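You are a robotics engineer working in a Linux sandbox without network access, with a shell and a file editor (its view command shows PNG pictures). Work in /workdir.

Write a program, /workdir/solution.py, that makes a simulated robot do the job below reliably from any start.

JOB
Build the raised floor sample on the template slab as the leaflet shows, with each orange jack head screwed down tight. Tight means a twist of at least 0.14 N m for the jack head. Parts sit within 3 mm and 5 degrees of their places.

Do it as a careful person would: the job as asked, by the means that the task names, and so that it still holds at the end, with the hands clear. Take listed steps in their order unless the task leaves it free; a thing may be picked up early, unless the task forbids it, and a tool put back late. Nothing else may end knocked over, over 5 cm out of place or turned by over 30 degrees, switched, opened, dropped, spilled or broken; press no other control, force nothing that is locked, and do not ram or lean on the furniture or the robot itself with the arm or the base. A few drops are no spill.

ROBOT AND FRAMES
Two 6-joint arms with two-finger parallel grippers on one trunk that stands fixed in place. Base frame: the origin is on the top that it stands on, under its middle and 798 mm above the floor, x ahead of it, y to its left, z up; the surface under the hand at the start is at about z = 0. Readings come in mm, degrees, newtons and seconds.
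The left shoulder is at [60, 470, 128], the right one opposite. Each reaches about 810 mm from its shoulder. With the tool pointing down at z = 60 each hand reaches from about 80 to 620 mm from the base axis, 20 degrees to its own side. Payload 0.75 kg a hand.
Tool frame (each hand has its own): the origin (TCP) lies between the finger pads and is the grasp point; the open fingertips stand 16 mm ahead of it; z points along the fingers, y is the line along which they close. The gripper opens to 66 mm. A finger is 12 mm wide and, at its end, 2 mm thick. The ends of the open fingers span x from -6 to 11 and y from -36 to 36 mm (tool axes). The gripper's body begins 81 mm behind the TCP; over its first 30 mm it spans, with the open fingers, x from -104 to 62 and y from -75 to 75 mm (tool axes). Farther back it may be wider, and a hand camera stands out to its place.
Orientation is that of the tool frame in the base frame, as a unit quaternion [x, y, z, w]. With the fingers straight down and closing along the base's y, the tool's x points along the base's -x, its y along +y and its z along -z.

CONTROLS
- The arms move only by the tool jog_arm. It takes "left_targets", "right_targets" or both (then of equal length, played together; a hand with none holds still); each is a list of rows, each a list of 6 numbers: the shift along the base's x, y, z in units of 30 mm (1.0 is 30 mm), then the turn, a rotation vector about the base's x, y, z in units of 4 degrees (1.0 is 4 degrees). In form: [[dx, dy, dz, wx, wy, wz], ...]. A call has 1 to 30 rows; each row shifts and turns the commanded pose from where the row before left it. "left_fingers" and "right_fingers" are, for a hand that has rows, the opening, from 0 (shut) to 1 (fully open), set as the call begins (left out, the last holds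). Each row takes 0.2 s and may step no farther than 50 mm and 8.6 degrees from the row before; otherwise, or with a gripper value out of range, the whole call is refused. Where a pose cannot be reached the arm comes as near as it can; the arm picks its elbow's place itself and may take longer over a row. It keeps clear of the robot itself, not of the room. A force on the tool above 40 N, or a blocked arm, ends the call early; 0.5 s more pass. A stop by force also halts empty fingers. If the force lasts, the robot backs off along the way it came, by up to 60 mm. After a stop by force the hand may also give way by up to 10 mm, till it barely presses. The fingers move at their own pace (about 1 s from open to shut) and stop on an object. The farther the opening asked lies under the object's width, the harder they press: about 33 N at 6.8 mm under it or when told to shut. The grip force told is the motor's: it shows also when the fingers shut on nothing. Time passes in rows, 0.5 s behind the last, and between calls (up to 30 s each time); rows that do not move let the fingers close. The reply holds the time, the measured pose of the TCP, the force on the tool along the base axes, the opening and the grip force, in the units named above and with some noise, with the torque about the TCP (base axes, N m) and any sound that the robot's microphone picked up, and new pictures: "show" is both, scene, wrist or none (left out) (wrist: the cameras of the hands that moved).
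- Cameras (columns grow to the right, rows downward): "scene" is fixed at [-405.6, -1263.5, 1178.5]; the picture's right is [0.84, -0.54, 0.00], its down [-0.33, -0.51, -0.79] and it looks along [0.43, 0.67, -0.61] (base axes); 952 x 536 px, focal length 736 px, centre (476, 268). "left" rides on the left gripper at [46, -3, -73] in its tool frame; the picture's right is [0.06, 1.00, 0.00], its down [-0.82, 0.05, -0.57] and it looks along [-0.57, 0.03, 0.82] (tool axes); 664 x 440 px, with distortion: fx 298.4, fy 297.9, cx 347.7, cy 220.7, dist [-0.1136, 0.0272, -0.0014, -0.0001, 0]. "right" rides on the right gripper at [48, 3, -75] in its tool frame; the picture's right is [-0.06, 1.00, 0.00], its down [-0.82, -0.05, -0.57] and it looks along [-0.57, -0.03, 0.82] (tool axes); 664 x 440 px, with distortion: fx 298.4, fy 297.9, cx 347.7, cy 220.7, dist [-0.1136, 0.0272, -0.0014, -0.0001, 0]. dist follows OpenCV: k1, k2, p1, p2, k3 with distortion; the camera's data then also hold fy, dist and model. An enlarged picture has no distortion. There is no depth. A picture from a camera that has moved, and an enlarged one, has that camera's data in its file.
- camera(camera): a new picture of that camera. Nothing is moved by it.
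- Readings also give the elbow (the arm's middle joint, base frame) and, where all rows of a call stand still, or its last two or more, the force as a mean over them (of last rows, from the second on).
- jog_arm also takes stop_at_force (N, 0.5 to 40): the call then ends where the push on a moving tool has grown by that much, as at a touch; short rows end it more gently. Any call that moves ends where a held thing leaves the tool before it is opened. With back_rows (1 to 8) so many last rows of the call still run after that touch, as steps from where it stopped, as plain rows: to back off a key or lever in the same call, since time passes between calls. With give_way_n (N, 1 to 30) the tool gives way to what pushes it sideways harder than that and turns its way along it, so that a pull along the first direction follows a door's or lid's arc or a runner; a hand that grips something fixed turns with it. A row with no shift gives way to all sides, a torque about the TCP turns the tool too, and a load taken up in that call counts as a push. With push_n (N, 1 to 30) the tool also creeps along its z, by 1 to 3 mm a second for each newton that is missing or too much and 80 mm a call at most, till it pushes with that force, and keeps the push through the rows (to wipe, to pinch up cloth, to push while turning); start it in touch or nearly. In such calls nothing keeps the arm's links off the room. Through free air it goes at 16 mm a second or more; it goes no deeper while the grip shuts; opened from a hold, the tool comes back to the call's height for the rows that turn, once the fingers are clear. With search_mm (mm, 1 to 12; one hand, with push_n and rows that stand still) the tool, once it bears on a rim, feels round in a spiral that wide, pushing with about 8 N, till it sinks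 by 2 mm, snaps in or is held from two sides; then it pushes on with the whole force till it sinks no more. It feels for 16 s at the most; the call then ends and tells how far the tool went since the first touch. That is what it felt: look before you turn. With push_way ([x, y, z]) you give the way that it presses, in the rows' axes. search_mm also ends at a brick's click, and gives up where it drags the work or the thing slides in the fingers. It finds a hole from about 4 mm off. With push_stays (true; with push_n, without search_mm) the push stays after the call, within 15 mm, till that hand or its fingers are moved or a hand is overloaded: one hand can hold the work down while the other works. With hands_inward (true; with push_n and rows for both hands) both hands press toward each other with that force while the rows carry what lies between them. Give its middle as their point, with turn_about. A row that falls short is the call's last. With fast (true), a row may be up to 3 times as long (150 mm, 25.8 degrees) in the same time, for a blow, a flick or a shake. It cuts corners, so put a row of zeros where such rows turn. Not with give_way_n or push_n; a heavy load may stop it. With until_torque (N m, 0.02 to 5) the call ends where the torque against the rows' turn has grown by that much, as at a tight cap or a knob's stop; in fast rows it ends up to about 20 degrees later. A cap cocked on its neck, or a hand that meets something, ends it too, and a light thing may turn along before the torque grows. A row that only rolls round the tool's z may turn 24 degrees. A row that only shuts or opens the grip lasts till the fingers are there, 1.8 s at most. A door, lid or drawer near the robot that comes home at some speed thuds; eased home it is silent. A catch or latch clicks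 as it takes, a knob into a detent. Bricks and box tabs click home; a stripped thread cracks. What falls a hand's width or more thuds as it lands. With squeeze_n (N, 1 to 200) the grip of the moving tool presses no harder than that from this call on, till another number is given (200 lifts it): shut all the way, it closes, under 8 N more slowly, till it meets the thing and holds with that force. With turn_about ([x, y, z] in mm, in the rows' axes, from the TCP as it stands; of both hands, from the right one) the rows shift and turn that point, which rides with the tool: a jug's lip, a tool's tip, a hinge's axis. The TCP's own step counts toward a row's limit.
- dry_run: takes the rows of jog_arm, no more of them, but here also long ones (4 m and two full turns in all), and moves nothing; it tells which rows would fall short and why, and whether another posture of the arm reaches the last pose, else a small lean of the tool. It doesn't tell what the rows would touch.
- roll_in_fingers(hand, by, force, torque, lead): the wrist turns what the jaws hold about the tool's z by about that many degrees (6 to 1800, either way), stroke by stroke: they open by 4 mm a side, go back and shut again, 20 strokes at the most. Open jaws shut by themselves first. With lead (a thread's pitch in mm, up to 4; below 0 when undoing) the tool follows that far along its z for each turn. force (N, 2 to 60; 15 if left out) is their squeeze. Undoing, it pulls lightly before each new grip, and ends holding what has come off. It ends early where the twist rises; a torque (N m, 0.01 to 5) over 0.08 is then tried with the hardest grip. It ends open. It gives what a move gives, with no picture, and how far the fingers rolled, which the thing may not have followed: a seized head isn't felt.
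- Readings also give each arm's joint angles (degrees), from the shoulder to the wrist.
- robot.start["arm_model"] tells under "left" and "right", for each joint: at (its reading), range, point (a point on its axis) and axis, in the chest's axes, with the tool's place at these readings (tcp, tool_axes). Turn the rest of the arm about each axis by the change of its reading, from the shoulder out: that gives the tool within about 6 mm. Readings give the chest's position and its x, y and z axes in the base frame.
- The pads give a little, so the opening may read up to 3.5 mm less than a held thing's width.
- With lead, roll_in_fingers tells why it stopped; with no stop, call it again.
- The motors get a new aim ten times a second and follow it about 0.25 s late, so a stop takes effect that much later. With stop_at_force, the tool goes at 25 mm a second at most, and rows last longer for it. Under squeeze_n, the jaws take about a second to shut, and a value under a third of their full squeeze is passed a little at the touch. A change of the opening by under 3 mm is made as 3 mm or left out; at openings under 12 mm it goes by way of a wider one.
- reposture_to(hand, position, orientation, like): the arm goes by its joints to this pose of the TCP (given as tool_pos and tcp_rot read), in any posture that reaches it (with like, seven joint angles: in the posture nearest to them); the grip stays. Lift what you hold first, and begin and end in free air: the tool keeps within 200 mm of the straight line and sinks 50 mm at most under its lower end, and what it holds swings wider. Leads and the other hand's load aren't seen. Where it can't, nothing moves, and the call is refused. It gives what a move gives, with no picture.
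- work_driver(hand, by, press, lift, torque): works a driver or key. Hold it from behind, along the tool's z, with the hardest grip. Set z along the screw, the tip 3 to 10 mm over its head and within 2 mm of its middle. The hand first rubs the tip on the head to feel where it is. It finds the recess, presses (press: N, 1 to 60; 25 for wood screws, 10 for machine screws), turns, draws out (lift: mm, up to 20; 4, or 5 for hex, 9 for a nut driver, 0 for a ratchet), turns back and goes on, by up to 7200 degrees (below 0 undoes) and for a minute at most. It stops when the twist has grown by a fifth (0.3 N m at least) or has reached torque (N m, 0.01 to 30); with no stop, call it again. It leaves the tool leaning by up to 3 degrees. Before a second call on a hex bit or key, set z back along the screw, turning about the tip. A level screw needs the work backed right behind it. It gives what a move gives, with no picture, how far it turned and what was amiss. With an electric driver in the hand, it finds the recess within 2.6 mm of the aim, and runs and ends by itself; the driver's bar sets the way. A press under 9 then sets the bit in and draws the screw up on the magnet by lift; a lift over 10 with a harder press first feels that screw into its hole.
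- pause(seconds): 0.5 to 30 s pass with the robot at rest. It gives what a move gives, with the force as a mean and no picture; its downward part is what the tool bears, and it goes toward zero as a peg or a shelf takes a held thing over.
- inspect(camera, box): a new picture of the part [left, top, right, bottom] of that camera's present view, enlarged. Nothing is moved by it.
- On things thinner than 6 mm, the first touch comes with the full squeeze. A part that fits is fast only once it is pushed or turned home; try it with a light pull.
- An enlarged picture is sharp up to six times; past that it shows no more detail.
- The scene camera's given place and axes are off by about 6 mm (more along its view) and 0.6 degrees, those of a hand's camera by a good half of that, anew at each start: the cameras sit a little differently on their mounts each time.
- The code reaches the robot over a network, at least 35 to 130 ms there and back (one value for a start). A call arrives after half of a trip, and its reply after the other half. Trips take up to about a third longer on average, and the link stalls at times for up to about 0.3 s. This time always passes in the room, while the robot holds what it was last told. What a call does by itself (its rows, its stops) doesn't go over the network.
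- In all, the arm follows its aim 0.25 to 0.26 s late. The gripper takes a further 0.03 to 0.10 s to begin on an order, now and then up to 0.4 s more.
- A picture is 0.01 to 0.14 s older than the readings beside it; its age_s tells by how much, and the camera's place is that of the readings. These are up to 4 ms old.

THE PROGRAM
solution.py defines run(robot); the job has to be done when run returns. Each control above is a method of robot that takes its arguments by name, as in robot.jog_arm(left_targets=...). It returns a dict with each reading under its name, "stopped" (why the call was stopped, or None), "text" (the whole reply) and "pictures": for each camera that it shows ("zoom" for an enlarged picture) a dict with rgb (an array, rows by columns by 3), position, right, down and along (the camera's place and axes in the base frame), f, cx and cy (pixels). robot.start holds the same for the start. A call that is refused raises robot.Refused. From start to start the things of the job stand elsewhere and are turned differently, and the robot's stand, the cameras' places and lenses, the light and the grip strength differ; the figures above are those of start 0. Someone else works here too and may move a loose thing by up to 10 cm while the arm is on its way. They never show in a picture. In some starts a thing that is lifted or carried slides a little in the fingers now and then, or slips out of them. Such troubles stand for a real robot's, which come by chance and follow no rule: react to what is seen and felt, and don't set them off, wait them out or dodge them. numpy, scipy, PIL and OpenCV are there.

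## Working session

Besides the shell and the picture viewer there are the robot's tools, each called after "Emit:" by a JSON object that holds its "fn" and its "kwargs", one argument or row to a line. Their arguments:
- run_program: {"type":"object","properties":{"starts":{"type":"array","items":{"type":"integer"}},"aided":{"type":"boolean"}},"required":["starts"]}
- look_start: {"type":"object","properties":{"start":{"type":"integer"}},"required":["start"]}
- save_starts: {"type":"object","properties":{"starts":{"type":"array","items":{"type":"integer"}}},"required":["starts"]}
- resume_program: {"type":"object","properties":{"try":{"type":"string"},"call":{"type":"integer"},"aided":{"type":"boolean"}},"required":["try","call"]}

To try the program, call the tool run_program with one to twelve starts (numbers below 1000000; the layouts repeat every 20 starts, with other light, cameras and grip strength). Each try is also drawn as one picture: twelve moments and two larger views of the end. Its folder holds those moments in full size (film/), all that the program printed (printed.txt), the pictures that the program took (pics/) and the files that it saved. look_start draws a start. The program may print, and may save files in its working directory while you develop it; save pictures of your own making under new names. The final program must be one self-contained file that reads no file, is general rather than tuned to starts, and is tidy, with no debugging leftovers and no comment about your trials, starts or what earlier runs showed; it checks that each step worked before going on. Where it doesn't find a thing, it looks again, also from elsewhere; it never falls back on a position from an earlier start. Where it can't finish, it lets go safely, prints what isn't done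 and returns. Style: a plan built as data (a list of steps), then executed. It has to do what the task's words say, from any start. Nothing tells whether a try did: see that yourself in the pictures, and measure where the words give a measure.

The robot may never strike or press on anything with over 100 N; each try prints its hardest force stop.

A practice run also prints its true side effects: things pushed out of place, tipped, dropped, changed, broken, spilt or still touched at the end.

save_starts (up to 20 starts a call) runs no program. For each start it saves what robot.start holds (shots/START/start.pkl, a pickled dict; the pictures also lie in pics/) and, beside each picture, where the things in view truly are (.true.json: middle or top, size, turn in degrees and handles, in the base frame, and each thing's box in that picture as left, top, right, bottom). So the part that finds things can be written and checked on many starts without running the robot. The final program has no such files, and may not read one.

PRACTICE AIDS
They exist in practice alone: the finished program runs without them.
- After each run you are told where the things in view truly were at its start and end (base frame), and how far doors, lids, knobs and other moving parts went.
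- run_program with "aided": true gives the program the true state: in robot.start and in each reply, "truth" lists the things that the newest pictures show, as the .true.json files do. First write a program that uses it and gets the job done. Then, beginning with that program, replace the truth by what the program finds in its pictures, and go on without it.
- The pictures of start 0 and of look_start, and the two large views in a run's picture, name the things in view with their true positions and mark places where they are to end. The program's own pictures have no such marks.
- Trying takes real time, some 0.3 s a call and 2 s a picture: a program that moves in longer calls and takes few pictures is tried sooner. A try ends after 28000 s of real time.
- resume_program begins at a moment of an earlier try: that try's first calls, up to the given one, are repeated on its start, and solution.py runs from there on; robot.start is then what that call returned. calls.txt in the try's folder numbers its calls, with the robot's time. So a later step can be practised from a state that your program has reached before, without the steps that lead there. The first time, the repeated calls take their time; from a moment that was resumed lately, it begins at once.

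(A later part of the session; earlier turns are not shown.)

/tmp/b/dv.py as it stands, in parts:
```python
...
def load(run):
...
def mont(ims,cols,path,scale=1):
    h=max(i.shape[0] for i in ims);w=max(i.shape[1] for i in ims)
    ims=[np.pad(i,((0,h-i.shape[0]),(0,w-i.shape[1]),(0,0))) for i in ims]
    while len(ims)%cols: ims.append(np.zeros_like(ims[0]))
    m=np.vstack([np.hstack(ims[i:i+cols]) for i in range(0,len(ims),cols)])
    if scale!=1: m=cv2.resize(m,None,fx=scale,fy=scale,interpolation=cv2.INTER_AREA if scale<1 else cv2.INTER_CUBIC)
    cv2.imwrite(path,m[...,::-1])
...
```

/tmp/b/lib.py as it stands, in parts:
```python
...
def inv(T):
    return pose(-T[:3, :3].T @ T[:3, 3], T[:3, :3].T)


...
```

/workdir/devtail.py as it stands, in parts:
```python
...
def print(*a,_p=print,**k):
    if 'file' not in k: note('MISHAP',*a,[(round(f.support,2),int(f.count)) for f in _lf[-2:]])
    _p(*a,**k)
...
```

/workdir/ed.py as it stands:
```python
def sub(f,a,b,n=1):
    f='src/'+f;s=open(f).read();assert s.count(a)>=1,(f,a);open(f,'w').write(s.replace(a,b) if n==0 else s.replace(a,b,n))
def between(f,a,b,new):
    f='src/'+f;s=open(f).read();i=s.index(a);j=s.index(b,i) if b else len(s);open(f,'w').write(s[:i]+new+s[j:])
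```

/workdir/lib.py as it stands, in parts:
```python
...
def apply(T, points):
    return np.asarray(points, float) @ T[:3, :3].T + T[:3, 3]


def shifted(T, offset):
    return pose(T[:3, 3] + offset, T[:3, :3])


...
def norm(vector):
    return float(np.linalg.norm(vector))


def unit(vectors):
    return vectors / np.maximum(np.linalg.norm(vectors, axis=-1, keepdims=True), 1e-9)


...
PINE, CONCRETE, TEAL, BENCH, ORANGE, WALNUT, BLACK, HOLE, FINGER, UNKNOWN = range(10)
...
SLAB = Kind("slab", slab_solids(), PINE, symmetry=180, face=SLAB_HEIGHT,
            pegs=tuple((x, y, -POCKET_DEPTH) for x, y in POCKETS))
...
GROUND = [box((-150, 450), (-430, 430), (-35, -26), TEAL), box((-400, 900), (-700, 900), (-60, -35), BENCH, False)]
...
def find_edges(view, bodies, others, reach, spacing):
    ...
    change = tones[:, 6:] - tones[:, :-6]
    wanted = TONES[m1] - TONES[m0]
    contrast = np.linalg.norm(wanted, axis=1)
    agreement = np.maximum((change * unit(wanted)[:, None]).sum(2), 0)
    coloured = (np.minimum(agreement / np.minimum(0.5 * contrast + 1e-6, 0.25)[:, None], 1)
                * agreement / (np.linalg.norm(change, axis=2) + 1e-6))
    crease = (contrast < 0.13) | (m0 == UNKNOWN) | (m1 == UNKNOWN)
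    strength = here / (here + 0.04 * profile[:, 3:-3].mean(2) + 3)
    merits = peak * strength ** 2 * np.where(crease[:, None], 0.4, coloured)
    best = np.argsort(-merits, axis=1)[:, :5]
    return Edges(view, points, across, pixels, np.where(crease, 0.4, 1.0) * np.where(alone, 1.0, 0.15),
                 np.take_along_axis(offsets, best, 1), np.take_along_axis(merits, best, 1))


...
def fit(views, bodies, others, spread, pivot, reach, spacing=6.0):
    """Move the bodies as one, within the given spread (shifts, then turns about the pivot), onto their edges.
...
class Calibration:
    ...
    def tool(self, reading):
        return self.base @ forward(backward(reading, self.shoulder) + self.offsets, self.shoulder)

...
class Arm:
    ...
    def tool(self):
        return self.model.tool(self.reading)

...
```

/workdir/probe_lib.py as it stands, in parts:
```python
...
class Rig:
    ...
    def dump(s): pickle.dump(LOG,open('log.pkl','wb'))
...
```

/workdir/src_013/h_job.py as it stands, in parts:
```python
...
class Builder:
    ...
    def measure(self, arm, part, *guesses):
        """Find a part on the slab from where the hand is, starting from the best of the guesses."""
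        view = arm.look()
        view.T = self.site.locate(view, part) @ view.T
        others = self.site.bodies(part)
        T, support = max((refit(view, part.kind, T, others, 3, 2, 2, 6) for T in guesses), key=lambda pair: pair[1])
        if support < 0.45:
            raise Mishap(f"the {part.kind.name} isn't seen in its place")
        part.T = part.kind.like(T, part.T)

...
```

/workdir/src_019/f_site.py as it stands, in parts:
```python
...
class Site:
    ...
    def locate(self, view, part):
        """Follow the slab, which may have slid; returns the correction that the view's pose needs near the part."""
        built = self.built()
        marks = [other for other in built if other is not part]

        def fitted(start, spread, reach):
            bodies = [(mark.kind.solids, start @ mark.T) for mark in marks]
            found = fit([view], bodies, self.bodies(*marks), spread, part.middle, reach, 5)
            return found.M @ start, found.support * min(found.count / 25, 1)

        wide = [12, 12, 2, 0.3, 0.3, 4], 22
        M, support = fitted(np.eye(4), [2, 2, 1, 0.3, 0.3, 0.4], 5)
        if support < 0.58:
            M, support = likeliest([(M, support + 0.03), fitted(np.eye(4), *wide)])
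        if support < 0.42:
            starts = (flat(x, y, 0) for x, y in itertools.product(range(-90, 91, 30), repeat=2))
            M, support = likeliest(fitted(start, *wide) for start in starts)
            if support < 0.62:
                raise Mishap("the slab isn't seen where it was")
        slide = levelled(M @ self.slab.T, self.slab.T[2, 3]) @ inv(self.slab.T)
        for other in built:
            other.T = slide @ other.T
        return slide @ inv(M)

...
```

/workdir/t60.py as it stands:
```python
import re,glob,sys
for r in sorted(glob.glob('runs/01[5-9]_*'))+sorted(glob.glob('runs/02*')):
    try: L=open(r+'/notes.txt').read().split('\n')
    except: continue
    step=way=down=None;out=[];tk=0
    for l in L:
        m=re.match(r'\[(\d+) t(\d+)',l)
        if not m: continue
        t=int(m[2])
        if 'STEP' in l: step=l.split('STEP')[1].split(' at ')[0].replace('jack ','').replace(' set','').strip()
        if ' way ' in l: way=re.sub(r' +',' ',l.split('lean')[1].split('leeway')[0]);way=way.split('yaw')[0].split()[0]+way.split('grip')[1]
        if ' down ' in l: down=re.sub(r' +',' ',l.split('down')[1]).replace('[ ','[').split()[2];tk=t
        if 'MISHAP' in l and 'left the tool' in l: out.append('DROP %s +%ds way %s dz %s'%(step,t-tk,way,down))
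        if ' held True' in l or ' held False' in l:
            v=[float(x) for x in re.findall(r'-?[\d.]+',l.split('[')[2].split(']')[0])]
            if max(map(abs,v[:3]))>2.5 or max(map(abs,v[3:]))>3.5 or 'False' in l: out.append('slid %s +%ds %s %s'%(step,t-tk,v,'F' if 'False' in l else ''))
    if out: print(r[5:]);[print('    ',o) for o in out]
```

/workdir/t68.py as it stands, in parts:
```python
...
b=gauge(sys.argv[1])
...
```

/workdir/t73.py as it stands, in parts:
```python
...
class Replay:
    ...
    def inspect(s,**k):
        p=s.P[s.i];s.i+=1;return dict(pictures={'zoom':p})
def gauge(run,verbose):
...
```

View /workdir/v_a.png

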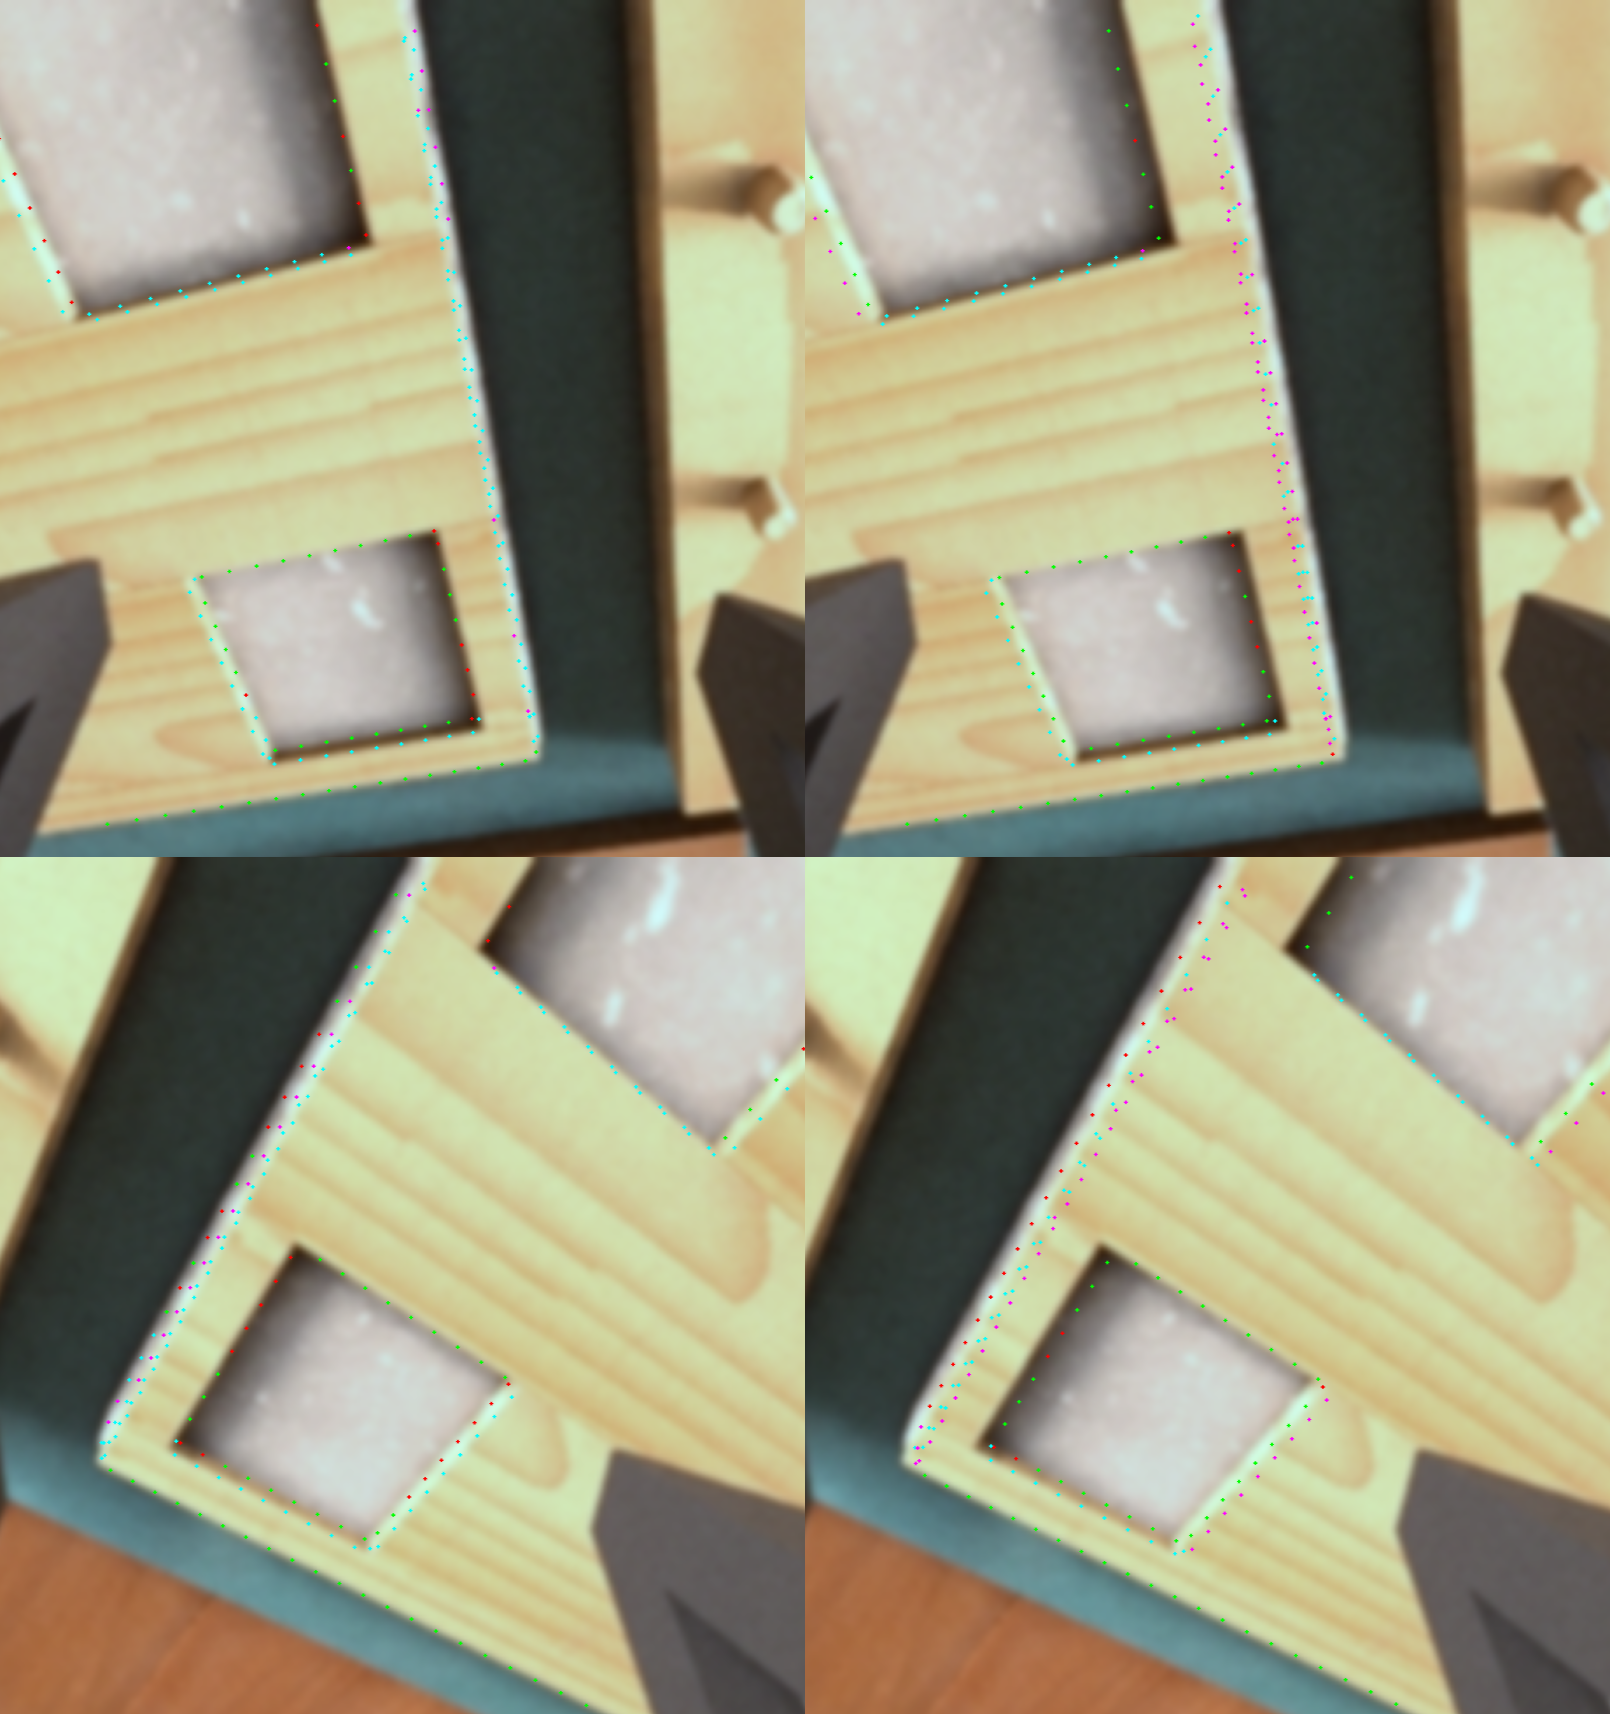

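```bash
cd /workdir && mkdir -p gc && cat > t75.py <<'EOF'
from t73 import *
for run in sys.argv[1:]:
    try: b=gauge(run,False)
    except Exception as e: print(run,'ERR',repr(e)[:80]);continue
    if b.site is None: continue
    for a in b.arms:
        a.robot=None;a.lens=None;a.reply=None
    pickle.dump((b.arms,b.site.slab.T),open('gc/%s.pkl'%run.split('start')[1],'wb'))
EOF
export OMP_NUM_THREADS=1
python3 t75.py 019_start{107,113,117,112,100,103,110,111,114,118} > o1.txt 2>&1 &
python3 t75.py 019_start{102,105} 018_start{60,63,67,71,73,75,76,79,86} > o2.txt 2>&1; wait; cat o1.txt o2.txt | cut -c1-200
```

```text
107 r [0.7 0.4 0.9 1.2 0.7 0.9 0.8] min sup 0.58 [ 0.1 -0.4  1.5 -1.3 -1.7 -0.7 -0.   0.1  2.4 -0.7  1.1]  32s
107 l [0.8 0.8 7.5 8.7 0.8 1.1 1.5] min sup 0.58 [-0.3  0.2 -1.1  0.6  4.3  1.  -0.   0.4  1.6  1.  -1.4]  32s
113 r [1.8 0.8 0.7 1.2 1.1 1.1 1.2] min sup 0.60 [ 0.2 -1.1 -0.6  2.1 -0.2 -1.7 -0.1  0.3 -1.9 -0.9 -5.6] old [ 0.3 -1.1 -0.5  2.1 -0.2] 29s
113 l [0.3 1.  1.7 1.  1.  0.9 2.1] min sup 0.67 [-0.2 -0.4  1.9 -2.9  3.1 -0.6  0.1  0.2  2.4 -2.   5.6] old [-0.3 -0.2  1.9 -3.1  3.2] 29s
117 r [0.9 1.2 1.9 1.6 1.2 2.4 1.6] min sup 0.67 [-0.3 -0.3  2.1 -2.5 -0.6 -1.5  0.   0.3  2.8  0.1  0.2] old [-0.  -0.5  2.2 -2.5 -0.5] 34s
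117 l [1.3 1.1 1.7 1.3 0.6 0.9 1.6] min sup 0.65 [-0.5 -0.  -0.3  1.6  1.6 -1.7  0.1  0.3 -1.6 -1.4 -2.2] old [-0.6  0.4 -0.2  1.3  1.7] 34s
112 r [0.9 2.4 1.  1.2 1.1 1.2 1.2] min sup 0.62 [-0.2 -0.   0.4 -1.7  0.8 -0.8  0.1  0.2  3.2 -0.3  0.4] old [ 0.1 -0.3  0.5 -1.7  0.8] 29s
112 l [0.8 1.3 1.6 1.1 0.8 0.8 1.2] min sup 0.64 [ 0.  -0.6 -1.3 -0.8 -1.6 -0.4 -0.2  0.3 -1.8  0.3  3. ] old [-0.  -0.4 -1.3 -1.  -1.6] 29s
100 r [0.5 1.7 1.4 1.3 1.2 0.8 1.1] min sup 0.64 [-0.1 -0.3 -2.5 -0.1  5.2 -1.  -0.   0.2 -1.3  2.   1.2] old [ 0.  -0.3 -2.4 -0.2  5.2] 29s
100 l [0.7 1.7 1.9 1.5 1.2 0.8 1.3] min sup 0.64 [ 0.3 -0.2 -0.6  0.4  2.4 -0.3  0.1 -0.2 -2.8 -0.8  6.4] old [ 0.4 -0.2 -0.6  0.3  2.3] 29s
103 r [0.5 1.2 1.2 1.2 1.3 0.8 0.7] min sup 0.62 [-0.3 -0.4  1.5 -1.3  2.5 -0.5  0.2  0.6 -1.7 -1.2  0.5] old [-0.2 -0.4  1.6 -1.4  2.4] 32s
103 l [0.8 0.9 1.5 0.9 0.7 1.4 1.5] min sup 0.67 [ 0.2 -0.3 -1.8 -1.2  1.7  0.6  0.1 -0.  -1.2  2.3 -4.9] old [ 0.2 -0.2 -1.8 -1.3  1.8] 32s
110 r [0.9 1.3 0.7 1.3 1.9 2.  0.9] min sup 0.61 [ 0.4  0.1 -7.   1.8 -2.7  0.8 -0.5 -0.4  0.1 -4.7 -4.7] old [ 0.6  0.  -6.9  1.6 -2.7] 31s
110 l [0.8 0.8 1.4 1.3 0.5 0.5 0.9] min sup 0.67 [ 0.1 -0.8 -4.2 -0.3 -1.9 -0.9 -0.1  0.2  0.3 -1.   7.2] old [ 0.2 -0.8 -4.2 -0.3 -1.9] 31s
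111 r [0.7 1.4 0.8 1.2 2.  0.7 1.3] min sup 0.62 [ 0.2  0.2 -4.8  0.5  3.3  0.3 -0.3 -0.2  4.1  2.7 -0.9] old [ 0.3  0.2 -4.7  0.4  3.3] 32s
111 l [0.3 0.7 1.4 1.2 0.4 0.7 0.8] min sup 0.64 [ 0.  -0.4 -0.4 -0.9  1.  -0.5  0.2  0.1  4.6  0.3 -1.9] old [ 0.1 -0.3 -0.4 -1.   1. ] 32s
114 r [0.5 0.9 0.8 1.  0.9 1.4 1.6] min sup 0.59 [ 0.4 -1.1 -2.5 -2.4  0.9 -0.3  0.1  0.4  0.2 -1.2  1.2] old [ 0.2 -0.9 -2.6 -2.4  0.8] 30s
114 l [1.2 1.  1.9 1.5 0.7 0.6 2.1] min sup 0.61 [-0.   0.  -0.2 -0.7  3.1  0.7  0.   0.1  0.7  3.5 -0. ] old [-0.   0.1 -0.2 -0.9  3.1] 30s
118 r [1.3 1.2 1.1 1.1 2.1 1.  0.8] min sup 0.61 [-0.3  0.2 -3.9 -1.4 -2.8 -1.  -0.   0.3 -2.2 -2.2 -1.8] old [-0.3  0.1 -3.8 -1.5 -2.8] 29s
118 l [0.3 0.9 2.1 1.4 0.5 0.7 0.5] min sup 0.65 [-0.2  0.1  1.4  0.4  2.2 -1.5 -0.1  0.1 -6.3 -4.1  3.2] old [-0.1  0.1  1.3  0.3  2.3] 29s
102 r [0.5 1.2 1.9 1.  0.7 1.5 0.9] min sup 0.63 [-0.1 -0.3 -2.3  0.4 -1.7 -0.9 -0.2  0.2 -2.9 -0.9 -5.1] old [-0.  -0.3 -2.3  0.3 -1.7] 30s
102 l [0.6 1.2 1.2 1.7 1.  0.9 0.6] min sup 0.67 [ 0.   0.  -1.8  0.2  1.6  0.2  0.2 -0.1 -2.9 -2.6 -2.6] old [ 0.1  0.1 -1.8  0.1  1.6] 30s
105 r [0.4 0.8 0.8 1.3 1.2 1.3 1.1] min sup 0.59 [ 0.2  0.2 -7.6 -0.3  1.6 -0.1 -0.5 -0.3 -1.6  3.6  0. ] old [ 0.3  0.1 -7.5 -0.4  1.7] 29s
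105 l [0.5 1.1 1.7 1.6 0.4 1.  0.9] min sup 0.64 [-0.1  0.5 -1.6  2.3  0.9  0.4  0.2 -0.2  0.9 -4.  -2.4] old [-0.   0.5 -1.6  2.2  0.9] 29s
t60 r [1.4 1.1 0.8 1.6 1.8 1.  0.9] min sup 0.59 [-0.3  0.1 -2.5 -0.3  5.  -0.6  0.   0.4  1.8 -2.7  2.4] old [-0.2  0.  -2.5 -0.4  5. ] 30s
t60 l [0.9 1.3 1.6 1.7 0.4 0.6 0.7] min sup 0.62 [-0.   0.2 -0.5  0.3  2.7  0.1  0.1 -0.1  1.5  6.3  4.4] old [ 0.   0.2 -0.5  0.2  2.7] 30s
t63 r [1.2 4.6 2.4 1.4 1.8 1.6 0.8] min sup 0.61 [ 0.  -0.8  1.5 -1.   2.9 -1.2  0.3  0.5  1.9 -0.5  2.5] old [ 0.3 -0.7  1.5 -1.2  2.8] 30s
t63 l [0.8 0.5 1.  1.3 1.3 0.9 0.8] min sup 0.69 [-0.3 -0.1 -1.7 -1.1  1.2 -1.1  0.2  0.2 -2.7  1.5 -1.8] old [-0.4 -0.  -1.7 -1.2  1.2] 30s
t67 r [0.4 1.6 0.8 1.  0.9 0.5 0.7] min sup 0.60 [-0.  -0.5  1.5 -1.2 -1.6 -1.  -0.1  0.2  1.2 -2.5 -6.6] old [-0.  -0.4  1.5 -1.4 -1.7] 28s
t67 l [1.1 1.1 1.1 1.1 0.7 1.3 1.2] min sup 0.63 [ 0.  -0.5 -1.3  1.   4.   0.  -0.1  0.3  0.6 -1.3 -1.8] old [ 0.1 -0.5 -1.3  0.9  4. ] 28s
t71 r [0.7 0.6 0.7 1.4 1.2 0.7 1.1] min sup 0.60 [ 0.1 -0.4 -4.5  0.8  3.5 -1.6 -0.6 -0.2  0.4 -1.7  5.3] old [ 0.3 -0.4 -4.5  0.7  3.5] 31s
t71 l [0.9 0.9 1.8 1.3 0.7 1.1 1.7] min sup 0.66 [ 0.3 -0.4 -0.4 -0.8  1.5 -0.1  0.1 -0.   1.5  1.3 -3.3] old [ 0.4 -0.4 -0.4 -1.   1.5] 31s
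t73 r [1.3 0.6 1.4 1.  1.1 0.7 0.8] min sup 0.61 [-0.  -0.8 -0.6  2.1 -0.6 -2.7 -0.1  0.2 -1.6 -0.4 -3. ] old [ 0.1 -0.9 -0.5  2.  -0.6] 31s
t73 l [0.4 0.8 1.9 0.7 0.4 0.8 2.7] min sup 0.67 [ 0.  -0.7  1.9 -2.7  2.3 -1.   0.   0.3  1.2 -0.5 -0.7] old [ 0.  -0.5  1.9 -2.8  2.4] 31s
t75 r [0.6 1.6 1.  1.7 1.1 1.7 1.8] min sup 0.63 [-0.2 -0.1 -2.1  1.2 -2.6 -0.7 -0.2  0.2  2.  -2.7 -1. ] old [-0.2 -0.1 -2.1  1.1 -2.7] 32s
t75 l [0.5 2.3 1.5 1.2 0.8 0.7 1.1] min sup 0.66 [ 0.1 -0.1 -0.7  2.9 -1.1  0.3  0.   0.1  1.1  3.2 -3.9] old [ 0.2 -0.1 -0.7  2.8 -1. ] 32s
t76 r [0.6 1.2 1.  1.3 0.6 0.8 1. ] min sup 0.62 [ 0.3  0.1 -0.9 -0.6 -1.1  0.3 -0.3 -0.3 -4.7 -1.6 -3.1] old [ 0.3  0.1 -0.9 -0.6 -1.1] 32s
t76 l [0.4 2.3 1.2 1.1 0.9 1.2 1. ] min sup 0.66 [ 0.1  0.2 -3.4 -1.5  0.3  0.4  0.  -0.2 -5.5  0.4 -6.8] old [ 0.2  0.3 -3.4 -1.6  0.3] 32s
t79 r [0.4 1.7 1.6 0.9 0.7 0.8 1. ] min sup 0.63 [-0.  -0.3 -1.   0.1 -1.1 -0.6 -0.1  0.2 -2.8 -4.  -4.4] old [-0.  -0.3 -1.   0.  -1.1] 32s
t79 l [0.6 1.5 2.6 1.5 1.3 0.8 1. ] min sup 0.64 [ 0.  -0.2 -3.7  1.   0.5 -0.   0.1 -0.1 -1.4 -2.  -3.8] old [ 0.  -0.1 -3.7  0.9  0.5] 32s
t86 r [0.4 1.  0.9 1.2 0.5 0.8 1.2] min sup 0.59 [ 0.2 -0.5 -0.7 -0.   0.2 -1.5 -0.2 -0.1 -4.   1.3 -0.3] old [ 0.3 -0.4 -0.7 -0.1  0.2] 28s
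t86 l [0.8 0.5 1.7 1.7 1.1 0.5 1.3] min sup 0.64 [-0.2 -0.  -0.5  1.4 -8.6 -0.4 -0.1  0.3 -2.2  1.8 -0.1] old [-0.2  0.  -0.5  1.4 -8.6] 28s
```

```bash
cd /workdir && cat > t76.py <<'EOF'
import sys,glob,pickle,inspect,numpy as np,lib
from lib import *
np.set_printoptions(suppress=True,precision=2,linewidth=220)
C=[(f[3:-4],pickle.load(open(f,'rb'))) for f in sorted(glob.glob('gc/*.pkl'))]
src=inspect.getsource(lib.find_edges)
def variant(a,b):
    assert a in src;exec(src.replace(a,b),lib.__dict__)
def test(label):
    rng=np.random.default_rng(0);E=[];S=[];F=[];e107=[]
    for n,(arms,slab) in C:
        for a in arms:
            for i,s in enumerate(a.sightings[1:]):
                v=s.view;v.T=a.model.tool(v.reading)@a.model.camera;p=apply(slab,(0,a.side*80,0))
                T=shifted(slab,rng.normal(0,1.2,3)*(1,1,.3))
                f=fit([v],[(SLAB.solids,T)],[(GROUND,slab)],[2,2,1,.3,.3,.4],p,5,5)
                e=apply(f.M@T@inv(slab),p)-p;E.append(e);S.append(f.support)
                if n=='107' and a.side>0: e107.append(norm(e[:2]))
                if i==0:
                    T=shifted(slab,unit(rng.normal(0,1,3)*(1,1,0))*22);F.append(fit([v],[(SLAB.solids,T)],[(GROUND,slab)],[2,2,1,.3,.3,.4],p,5,5).support)
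    E=np.array(E);d=np.linalg.norm(E[:,:2],axis=1)
    print(label,'xy rms %.2f p95 %.2f max %.2f z %.2f %.2f'%(np.sqrt((d**2).mean()),np.percentile(d,95),d.max(),E[:,2].mean(),E[:,2].std()),'sup',np.percentile(S,[0,5,50]),'false',np.percentile(F,[50,90,100]),'107',np.array(e107),flush=True)
A='    merits = peak * strength ** 2 * np.where(crease[:, None], 0.4, coloured)\n'
V={'base':A}
for c in(.4,.7):
    V['floor%g'%c]='    stone=((m0==CONCRETE)&(m1==PINE))|((m1==CONCRETE)&(m0==PINE))\n    coloured=np.maximum(coloured,%g*stone[:,None]*strength**2)\n'%c+A
    V['floorC%g'%c]='    stone=((m0==CONCRETE)|(m1==CONCRETE))\n    coloured=np.maximum(coloured,%g*stone[:,None]*strength**2)\n'%c+A
V['crease']='    crease|=((m0==CONCRETE)&(m1==PINE))|((m1==CONCRETE)&(m0==PINE))\n'+A
V['plain']='    stone=((m0==CONCRETE)&(m1==PINE))|((m1==CONCRETE)&(m0==PINE))\n    coloured=np.where(stone[:,None],(.5+.5*coloured)*strength,coloured)\n'+A
for k in sys.argv[1:]: variant(A,V[k]);test(k)
EOF
export OMP_NUM_THREADS=1; python3 t76.py base floor0.4 floor0.7 & python3 t76.py floorC0.4 crease plain; wait
```

```text
floorC0.4 xy rms 0.36 p95 0.72 max 0.97 z -0.05 0.28 sup [0.61 0.64 0.73] false [0.29 0.39 0.4 ] 107 [0.14 0.52 0.56 0.26 0.17 0.31]
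base xy rms 0.37 p95 0.72 max 2.12 z -0.06 0.28 sup [0.57 0.62 0.71] false [0.23 0.34 0.37] 107 [0.13 2.12 0.5  0.26 0.32 0.3 ]
crease xy rms 0.38 p95 0.71 max 1.35 z -0.04 0.27 sup [0.5  0.55 0.69] false [0.24 0.38 0.43] 107 [0.18 0.47 0.65 0.18 0.28 0.26]
floor0.4 xy rms 0.36 p95 0.72 max 0.95 z -0.05 0.28 sup [0.61 0.64 0.73] false [0.29 0.39 0.4 ] 107 [0.14 0.5  0.55 0.27 0.16 0.3 ]
plain xy rms 0.36 p95 0.71 max 0.95 z -0.04 0.27 sup [0.6  0.64 0.72] false [0.31 0.4  0.42] 107 [0.13 0.53 0.58 0.33 0.13 0.31]
floor0.7 xy rms 0.36 p95 0.72 max 0.96 z -0.04 0.27 sup [0.61 0.64 0.73] false [0.31 0.4  0.43] 107 [0.13 0.53 0.57 0.3  0.13 0.31]
```

```bash
cd /workdir && python3 - <<'EOF'
from ed import *
sub('d_fit.py','''    merits = peak * strength ** 2 * np.where(crease[:, None], 0.4, coloured)
''','''    tinted = np.isin([m0, m1], (PINE, CONCRETE)).all(0)     # concrete in the shade of pine takes on its colour
    coloured = np.maximum(coloured, 0.4 * tinted[:, None] * strength ** 2)
    merits = peak * strength ** 2 * np.where(crease[:, None], 0.4, coloured)
''')
sub('f_site.py','if support < 0.58:','if support < 0.6:')
sub('f_site.py','if support < 0.42:','if support < 0.45:')
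sub('f_site.py','if support < 0.62:','if support < 0.63:')
EOF
./build.sh; export OMP_NUM_THREADS=1; python3 t73.py 019_start107 | tail -7 & grep -h "locate" runs/01[789]_*/notes.txt | python3 -c "
import sys,re,numpy as np
S=[[float(x) for x in re.findall(r'\(([\d.]+), \d+\)',l)] for l in sys.stdin]
a=np.array([max(s) for s in S]);print(len(a),np.percentile(a,[0,.2,1,5,50]).round(2),sum(len(s)>1 for s in S))"; wait; for s in 113 117 110 102; do echo == $s; grep -n "FORCED\|MISHAP\|STEP" runs/019_start$s/notes.txt | cut -c1-130 | head -40; done
```

```text
1056 [0.57 0.62 0.66 0.69 0.75] 1
   left 3 [9.7 7.  2.9 7.8 5.1 2.5 6.4] [0.76 0.67 0.73 0.67 0.72 0.64 0.67] [-0.5  0.2 -0.9  0.9  4.   1.8  0.3  0.3  2.1  1.5 -1.4]
   left 6 [ 1.3  1.6  1.3  2.4  0.4  0.7 11.9] [0.71 0.67 0.74 0.7  0.72 0.62 0.67] [-0.4  0.2 -1.1  0.6  4.2  1.8  0.1  0.4  1.6  1.1 -1.5]
   left 7 [0.7 1.6 1.9 1.5 0.6 1.1 1.5] [0.69 0.66 0.73 0.67 0.72 0.63 0.65] [-0.4  0.2 -1.1  0.6  4.3  1.  -0.   0.4  1.4  1.1 -1.4]
   left 7 [0.7 1.5 1.8 1.5 0.5 1.  1.5] [0.69 0.66 0.73 0.67 0.72 0.63 0.65] [-0.4  0.2 -1.1  0.6  4.3  0.9 -0.   0.4  1.4  1.1 -1.4]
   left 7 [0.7 1.5 1.9 1.6 0.4 1.  1.5] [0.69 0.66 0.73 0.67 0.72 0.63 0.65] [-0.4  0.2 -1.1  0.6  4.3  0.8 -0.   0.4  1.4  1.1 -1.4]
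107 r [0.6 0.4 1.1 1.1 0.9 0.9 1.1] min sup 0.60 [ 0.1 -0.6  1.5 -1.2 -1.7 -1.2 -0.   0.1  2.5 -0.7  1.1]  33s
107 l [0.7 1.5 1.9 1.6 0.4 1.  1.5] min sup 0.63 [-0.4  0.2 -1.1  0.6  4.3  0.8 -0.   0.4  1.4  1.1 -1.4]  33s
== 113
1:[0 t0 w0] STEP 0 gauge slab
21:[44 t69 w165] STEP 1 set jack foot at (60, 95)
61:[73 t161 w478] FORCED DROP 0.38 [ 30.6 304.7  55.5   6.2 -29.3]
62:[75 t164 w481] MISHAP forced drop [(0.72, 109), (0.72, 109)]
69:[88 t182 w518] FORCED DROP 0.74 [ 52.9 158.4  52.    9.5  57.9]
70:[90 t184 w522] MISHAP forced drop [(0.75, 120), (0.75, 120)]
74:[96 t194 w541] MISHAP a jack foot isn't where it was [(0.39, 25), (0.37, 19)]
129:[189 t320 w802] MISHAP the jack foot doesn't go into its seat [(0.63, 204)]
187:[303 t467 w1108] MISHAP the jack foot doesn't go into its seat [(0.74, 134)]
245:[434 t627 w1448] MISHAP the jack foot doesn't go into its seat [(0.68, 54)]
303:[559 t779 w1760] MISHAP the jack foot doesn't go into its seat [(0.73, 129)]
349:[695 t939 w2085] MISHAP the jack foot doesn't go into its seat [(0.85, 75)]
387:[783 t1059 w2327] STEP 2 set jack foot at (-60, 95)
406:[809 t1090 w2384] STEP 3 set jack foot at (60, -95)
411:[819 t1106 w2408] FORCED DROP 0.61 [   5.6 -189.2   55.2    1.9   48.6]
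412:[821 t1108 w2411] MISHAP forced drop [(0.73, 97), (0.73, 98)]
416:[827 t1116 w2424] MISHAP a jack foot isn't where it was [(0.27, 9), (0.34, 14)]
439:[870 t1195 w2557] MISHAP no jack foot is found [(0.34, 14), (0.38, 15)]
463:[913 t1272 w2692] MISHAP no jack foot is found [(0.35, 14), (0.23, 8)]
486:[956 t1350 w2843] MISHAP no jack foot is found [(0.23, 10), (0.35, 14)]
509:[999 t1426 w2994] MISHAP no jack foot is found [(0.24, 10), (0.35, 14)]
532:[1042 t1502 w3119] MISHAP no jack foot is found [(0.24, 10), (0.36, 14)]
555:[1085 t1578 w3240] MISHAP no jack foot is found [(0.3, 14), (0.35, 14)]
578:[1128 t1650 w3366] MISHAP no jack foot is found [(0.21, 9), (0.33, 13)]
579:[1129 t1652 w3367] MISHAP Not done: set jack foot at (60, -95); set jack foot at (-60, -95); set jack head at (60, -95); screw
== 117
1:[0 t0 w0] STEP 0 gauge slab
23:[44 t74 w172] STEP 1 set jack foot at (60, 95)
75:[86 t182 w524] STEP 2 set jack foot at (-60, 95)
80:[95 t197 w555] FORCED DROP 0.67 [ -59.3  264.6   57.5    1.8 -108.7]
81:[97 t199 w560] MISHAP forced drop [(0.65, 87), (0.65, 86)]
85:[103 t207 w578] MISHAP a jack foot isn't where it was [(0.2, 11), (0.31, 17)]
120:[176 t322 w784] STEP 3 set jack foot at (60, -95)
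133:[204 t351 w842] STEP 4 set jack foot at (-60, -95)
134:[204 t351 w842] MISHAP no jack foot is found [(0.76, 87), (0.78, 97)]
157:[247 t430 w1000] MISHAP no jack foot is found [(0.22, 8), (0.21, 9)]
180:[290 t509 w1152] MISHAP no jack foot is found [(0.17, 7), (0.26, 10)]
203:[333 t587 w1314] MISHAP no jack foot is found [(0.21, 8), (0.32, 13)]
226:[376 t665 w1453] MISHAP no jack foot is found [(0.23, 8), (0.22, 7)]
249:[419 t743 w1601] MISHAP no jack foot is found [(0.2, 7), (0.26, 8)]
273:[462 t821 w1748] MISHAP no jack foot is found [(0.33, 13), (0.37, 14)]
296:[505 t900 w1893] MISHAP no jack foot is found [(0.38, 16), (0.2, 6)]
319:[548 t979 w2049] MISHAP no jack foot is found [(0.24, 9), (0.23, 8)]
320:[549 t981 w2051] MISHAP Not done: set jack foot at (-60, -95); set jack head at (60, -95); screw jack head at (60, -95); set j
== 110
1:[0 t0 w0] STEP 0 gauge slab
21:[44 t71 w174] STEP 1 set jack foot at (60, 95)
59:[71 t159 w465] FORCED DROP 0.47 [111.5 283.5  49.3   2.6 -69.2]
60:[73 t162 w469] MISHAP forced drop [(0.62, 93), (0.62, 95)]
64:[79 t170 w488] MISHAP a jack foot isn't where it was [(0.18, 13), (0.15, 5)]
91:[131 t259 w657] FORCED DROP 0.43 [114.5 228.7  43.5   3.1 -83.3]
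92:[133 t262 w660] MISHAP forced drop [(0.5, 76), (0.5, 76)]
135:[207 t368 w857] STEP 2 set jack foot at (-60, 95)
140:[217 t384 w883] FORCED DROP 0.33 [  53.7 -247.7   49.3    3.3   19.4]
141:[219 t386 w887] MISHAP forced drop [(0.72, 100), (0.72, 100)]
145:[225 t395 w905] MISHAP a jack foot isn't where it was [(0.29, 17), (0.26, 13)]
186:[293 t504 w1115] STEP 3 set jack foot at (60, -95)
187:[293 t504 w1115] MISHAP no jack foot is found [(0.65, 77), (0.6, 59)]
210:[336 t581 w1273] MISHAP no jack foot is found [(0.43, 14), (0.48, 16)]
233:[379 t658 w1411] MISHAP no jack foot is found [(0.47, 16), (0.42, 16)]
256:[422 t735 w1562] MISHAP no jack foot is found [(0.22, 9), (0.45, 15)]
279:[465 t813 w1705] MISHAP no jack foot is found [(0.43, 15), (0.47, 18)]
302:[508 t891 w1843] MISHAP no jack foot is found [(0.04, 1), (0.45, 15)]
325:[551 t968 w1992] MISHAP no jack foot is found [(0.45, 16), (0.41, 16)]
354:[600 t1057 w2158] MISHAP a jack foot isn't where it was [(0.45, 25), (0.35, 21)]
377:[643 t1136 w2304] MISHAP no jack foot is found [(0.46, 18), (0.44, 17)]
378:[644 t1137 w2306] MISHAP Not done: set jack foot at (60, -95); set jack foot at (-60, -95); set jack head at (60, -95); screw 
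== 102
1:[0 t0 w0] STEP 0 gauge slab
21:[44 t70 w178] STEP 1 set jack foot at (60, 95)
59:[71 t163 w485] FORCED DROP 0.47 [ 42.2 253.2  51.9   1.6 -31.4]
60:[73 t166 w491] MISHAP forced drop [(0.73, 101), (0.73, 102)]
64:[79 t174 w509] MISHAP a jack foot isn't where it was [(0.47, 24), (0.19, 13)]
92:[128 t258 w674] MISHAP a jack foot isn't where it was [(0.36, 19), (0.44, 23)]
127:[199 t365 w875] STEP 2 set jack foot at (-60, 95)
158:[280 t442 w1034] STEP 3 set jack foot at (60, -95)
159:[280 t442 w1034] MISHAP no jack foot is found [(0.63, 67), (0.63, 67)]
187:[330 t533 w1221] MISHAP a jack foot isn't where it was [(0.32, 18), (0.43, 23)]
210:[373 t611 w1366] MISHAP no jack foot is found [(0.35, 12), (0.52, 11)]
239:[425 t707 w1545] MISHAP the fingers met something [(0.54, 83), (0.54, 83)]
264:[472 t793 w1702] MISHAP the fingers met something [(0.57, 87), (0.57, 86)]
293:[523 t884 w1872] MISHAP the fingers met something [(0.23, 9), (0.56, 76)]
318:[572 t976 w2050] MISHAP the fingers met something [(0.57, 82), (0.57, 83)]
343:[619 t1062 w2214] MISHAP the fingers met something [(0.57, 83), (0.57, 84)]
376:[676 t1166 w2387] MISHAP the fingers met something [(0.6, 89), (0.6, 88)]
377:[677 t1168 w2389] MISHAP Not done: set jack foot at (60, -95); set jack foot at (-60, -95); set jack head at (60, -95); screw 
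```

```bash
cd /workdir && cat t51.py t61.py; python3 t60.py 2>&1 | tail -40 | cut -c1-200
```

```text
import dv,sys,cv2,numpy as np
run=sys.argv[1];calls=[int(c) for c in sys.argv[2].split(',')]
L,P=dv.load('runs/'+run)
ims=[]
for c in calls:
    for p in P:
        if p['n']==c:
            im=p['rgb']
            if len(sys.argv)>3:
                x0,y0,x1,y1=map(int,sys.argv[3].split(','));im=cv2.resize(im[y0:y1,x0:x1],None,fx=2,fy=2,interpolation=cv2.INTER_CUBIC)
            im=(255*(im/255.)**.7).astype(np.uint8);cv2.putText(im,str(c),(5,20),0,.7,(255,255,0),2);ims.append(im)
dv.mont(ims,3 if len(ims)>4 else 2,'v_a.png',1 if len(ims)<=4 else .8)
import sys;from t40 import *
run,step,kn=sys.argv[1],int(sys.argv[2]),sys.argv[3];k=[k for k in LAYERS if k.name.endswith(kn)][0]
L,P,S,arms,site=setup('runs/'+run,step);site.failures=[np.eye(4)]
lo=site.loose(k);print([p.middle for p in lo])
if len(sys.argv)>6: site.parts.remove(lo[int(sys.argv[6])])
ims=[]
for p in P:
    if int(sys.argv[4])<=p['n']<=int(sys.argv[5]):
        v=view(arms,p);t=time.time();fs=site.search(v,k,v.eye+60*v.T[:3,2],380,4);fs.sort(key=lambda f:-f.score)
        print(p['n'],'%.1fs'%(time.time()-t),' | '.join('%.2f(%.2f) %s t%d y%d'%(f.score,f.support,f.middle.round(),tilt_of(f.T),yaw_of(f.T)) for f in fs if f.score>.45))
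     DROP 16 floorboard +4s way 6.72 [-12.3 0. 23.4]  dz 0.7
     DROP 16 floorboard +3s way 6.49 [ 5.3 0. 22.5]  dz 2.7
018_start76
     DROP 2 foot +6s way 1.17 [ 0. 0. 26.]  dz -0.1
     DROP 13 batten +5s way 5.0 [-13.4 0. 21.2]  dz -0.2
     DROP 13 batten +5s way 10.23 [ 1.3 0. 21.3]  dz 0.3
     slid 15 floorboard +7s [0.0, -0.0, 0.0, -0.0, 0.0, 0.0] F
018_start79
     slid 1 foot +7s [-1.2, 0.0, -7.2, 0.1, 6.4, -0.0] 
     slid 14 batten +7s [-1.0, -0.1, -2.8, 0.1, 1.9, 0.2] 
     slid 15 floorboard +8s [-0.2, -0.0, -3.2, -0.4, 3.9, 0.1] 
018_start86
     slid 14 batten +8s [-0.0, 0.1, -6.0, 0.6, 4.4, 0.1] 
     slid 16 floorboard +8s [-0.5, 0.2, -4.0, 0.2, 3.8, 0.2] 
     slid 16 floorboard +24s [0.1, -0.0, -3.1, 0.3, 0.2, -0.1] 
018_start97
     slid 1 foot +8s [3.5, 0.1, -1.2, -0.3, -2.2, -0.4] 
     slid 1 foot +17s [-3.2, -0.1, 1.4, 0.2, 2.4, 0.1] 
019_start100
     slid 15 floorboard +27s [0.4, -0.1, 0.3, 0.1, -6.0, -0.4] 
019_start105
     slid 7 head +8s [1.9, -2.8, 0.2, -6.2, -5.2, 0.1] 
019_start111
     DROP 7 head +3s way 0.0 [ 0. 0. 27.]  dz -0.4
     slid 7 head +7s [1.4, 0.4, 2.3, 0.8, -5.7, 0.1] 
     slid 7 head +21s [2.4, -0.9, -1.3, -2.1, -5.0, 0.0] 
     slid 7 head +5s [0.0, -0.0, -0.0, 0.0, -0.0, 0.0] F
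     slid 7 head +6s [5.2, -1.6, -2.8, -3.1, -11.8, 0.2] 
019_start113
     slid 1 foot +17s [-1.1, -0.0, 0.0, -0.1, 5.0, 0.5] 
     slid 1 foot +36s [-0.5, -0.0, -0.3, -0.1, 3.8, 0.2] 
     slid 1 foot +20s [0.9, -0.1, 0.3, -0.0, -4.5, 0.3] 
019_start117
     slid 3 foot +6s [-0.4, -0.1, 0.4, 0.4, 0.2, 5.5] 
019_start118
     slid 1 foot +6s [0.9, 0.2, -0.2, 0.4, -0.7, -4.1] 
     slid 1 foot +21s [-1.7, -0.1, 0.3, -0.1, 6.4, -1.7] 
     slid 2 foot +22s [-0.7, -0.2, -3.6, -0.3, 2.7, -0.5] 
     slid 3 foot +6s [-0.6, -0.2, 0.5, 0.3, 0.2, 6.0] 
     slid 5 head +7s [-1.3, -0.4, -4.8, -1.0, 4.1, -0.1] 
```

```bash
cd /workdir && python3 t60.py 2>&1 | grep -v slid | cut -c1-100 | head -70; python3 - <<'EOF'
import dv,cv2,numpy as np
ims=[]
for run,calls in (('113',[95,96,826,827]),('117',[102,103]),('110',[78,79,224,225]),('102',[78,79])):
    L,P=dv.load('runs/019_start'+run)
    cs=[p for p in P if min(calls)-3<=p['n']<=max(calls) and any(abs(p['n']-c)<=1 for c in calls)]
    for p in cs:
        im=(255*(p['rgb']/255.)**.6).astype(np.uint8);cv2.putText(im,run+' '+str(p['n']),(5,20),0,.7,(255,255,0),2);ims.append(im)
print(len(ims));dv.mont(ims[:12],3,'v_a.png',1)
EOF
```

```text
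017_start62
017_start66
017_start68
017_start70
     DROP 15 floorboard +5s way 19.35 [-15.1 0. 23.6]  dz 0.1
017_start74
     DROP 16 floorboard +3s way 12.87 [ 1.3 0. 23.6]  dz -0.3
017_start77
018_start60
018_start63
     DROP 13 batten +4s way 9.12 [ 1.3 0. 21.3]  dz -0.1
     DROP 14 batten +4s way 15.41 [-14.1 0. 21.4]  dz 1.2
018_start73
     DROP 15 floorboard +7s way 25.34 [-31.5 0. 23.6]  dz 0.4
018_start75
     DROP 16 floorboard +4s way 6.72 [-12.3 0. 23.4]  dz 0.7
     DROP 16 floorboard +3s way 6.49 [ 5.3 0. 22.5]  dz 2.7
018_start76
     DROP 2 foot +6s way 1.17 [ 0. 0. 26.]  dz -0.1
     DROP 13 batten +5s way 5.0 [-13.4 0. 21.2]  dz -0.2
     DROP 13 batten +5s way 10.23 [ 1.3 0. 21.3]  dz 0.3
018_start79
018_start86
018_start97
019_start100
019_start105
019_start111
     DROP 7 head +3s way 0.0 [ 0. 0. 27.]  dz -0.4
019_start113
019_start117
019_start118
12
```

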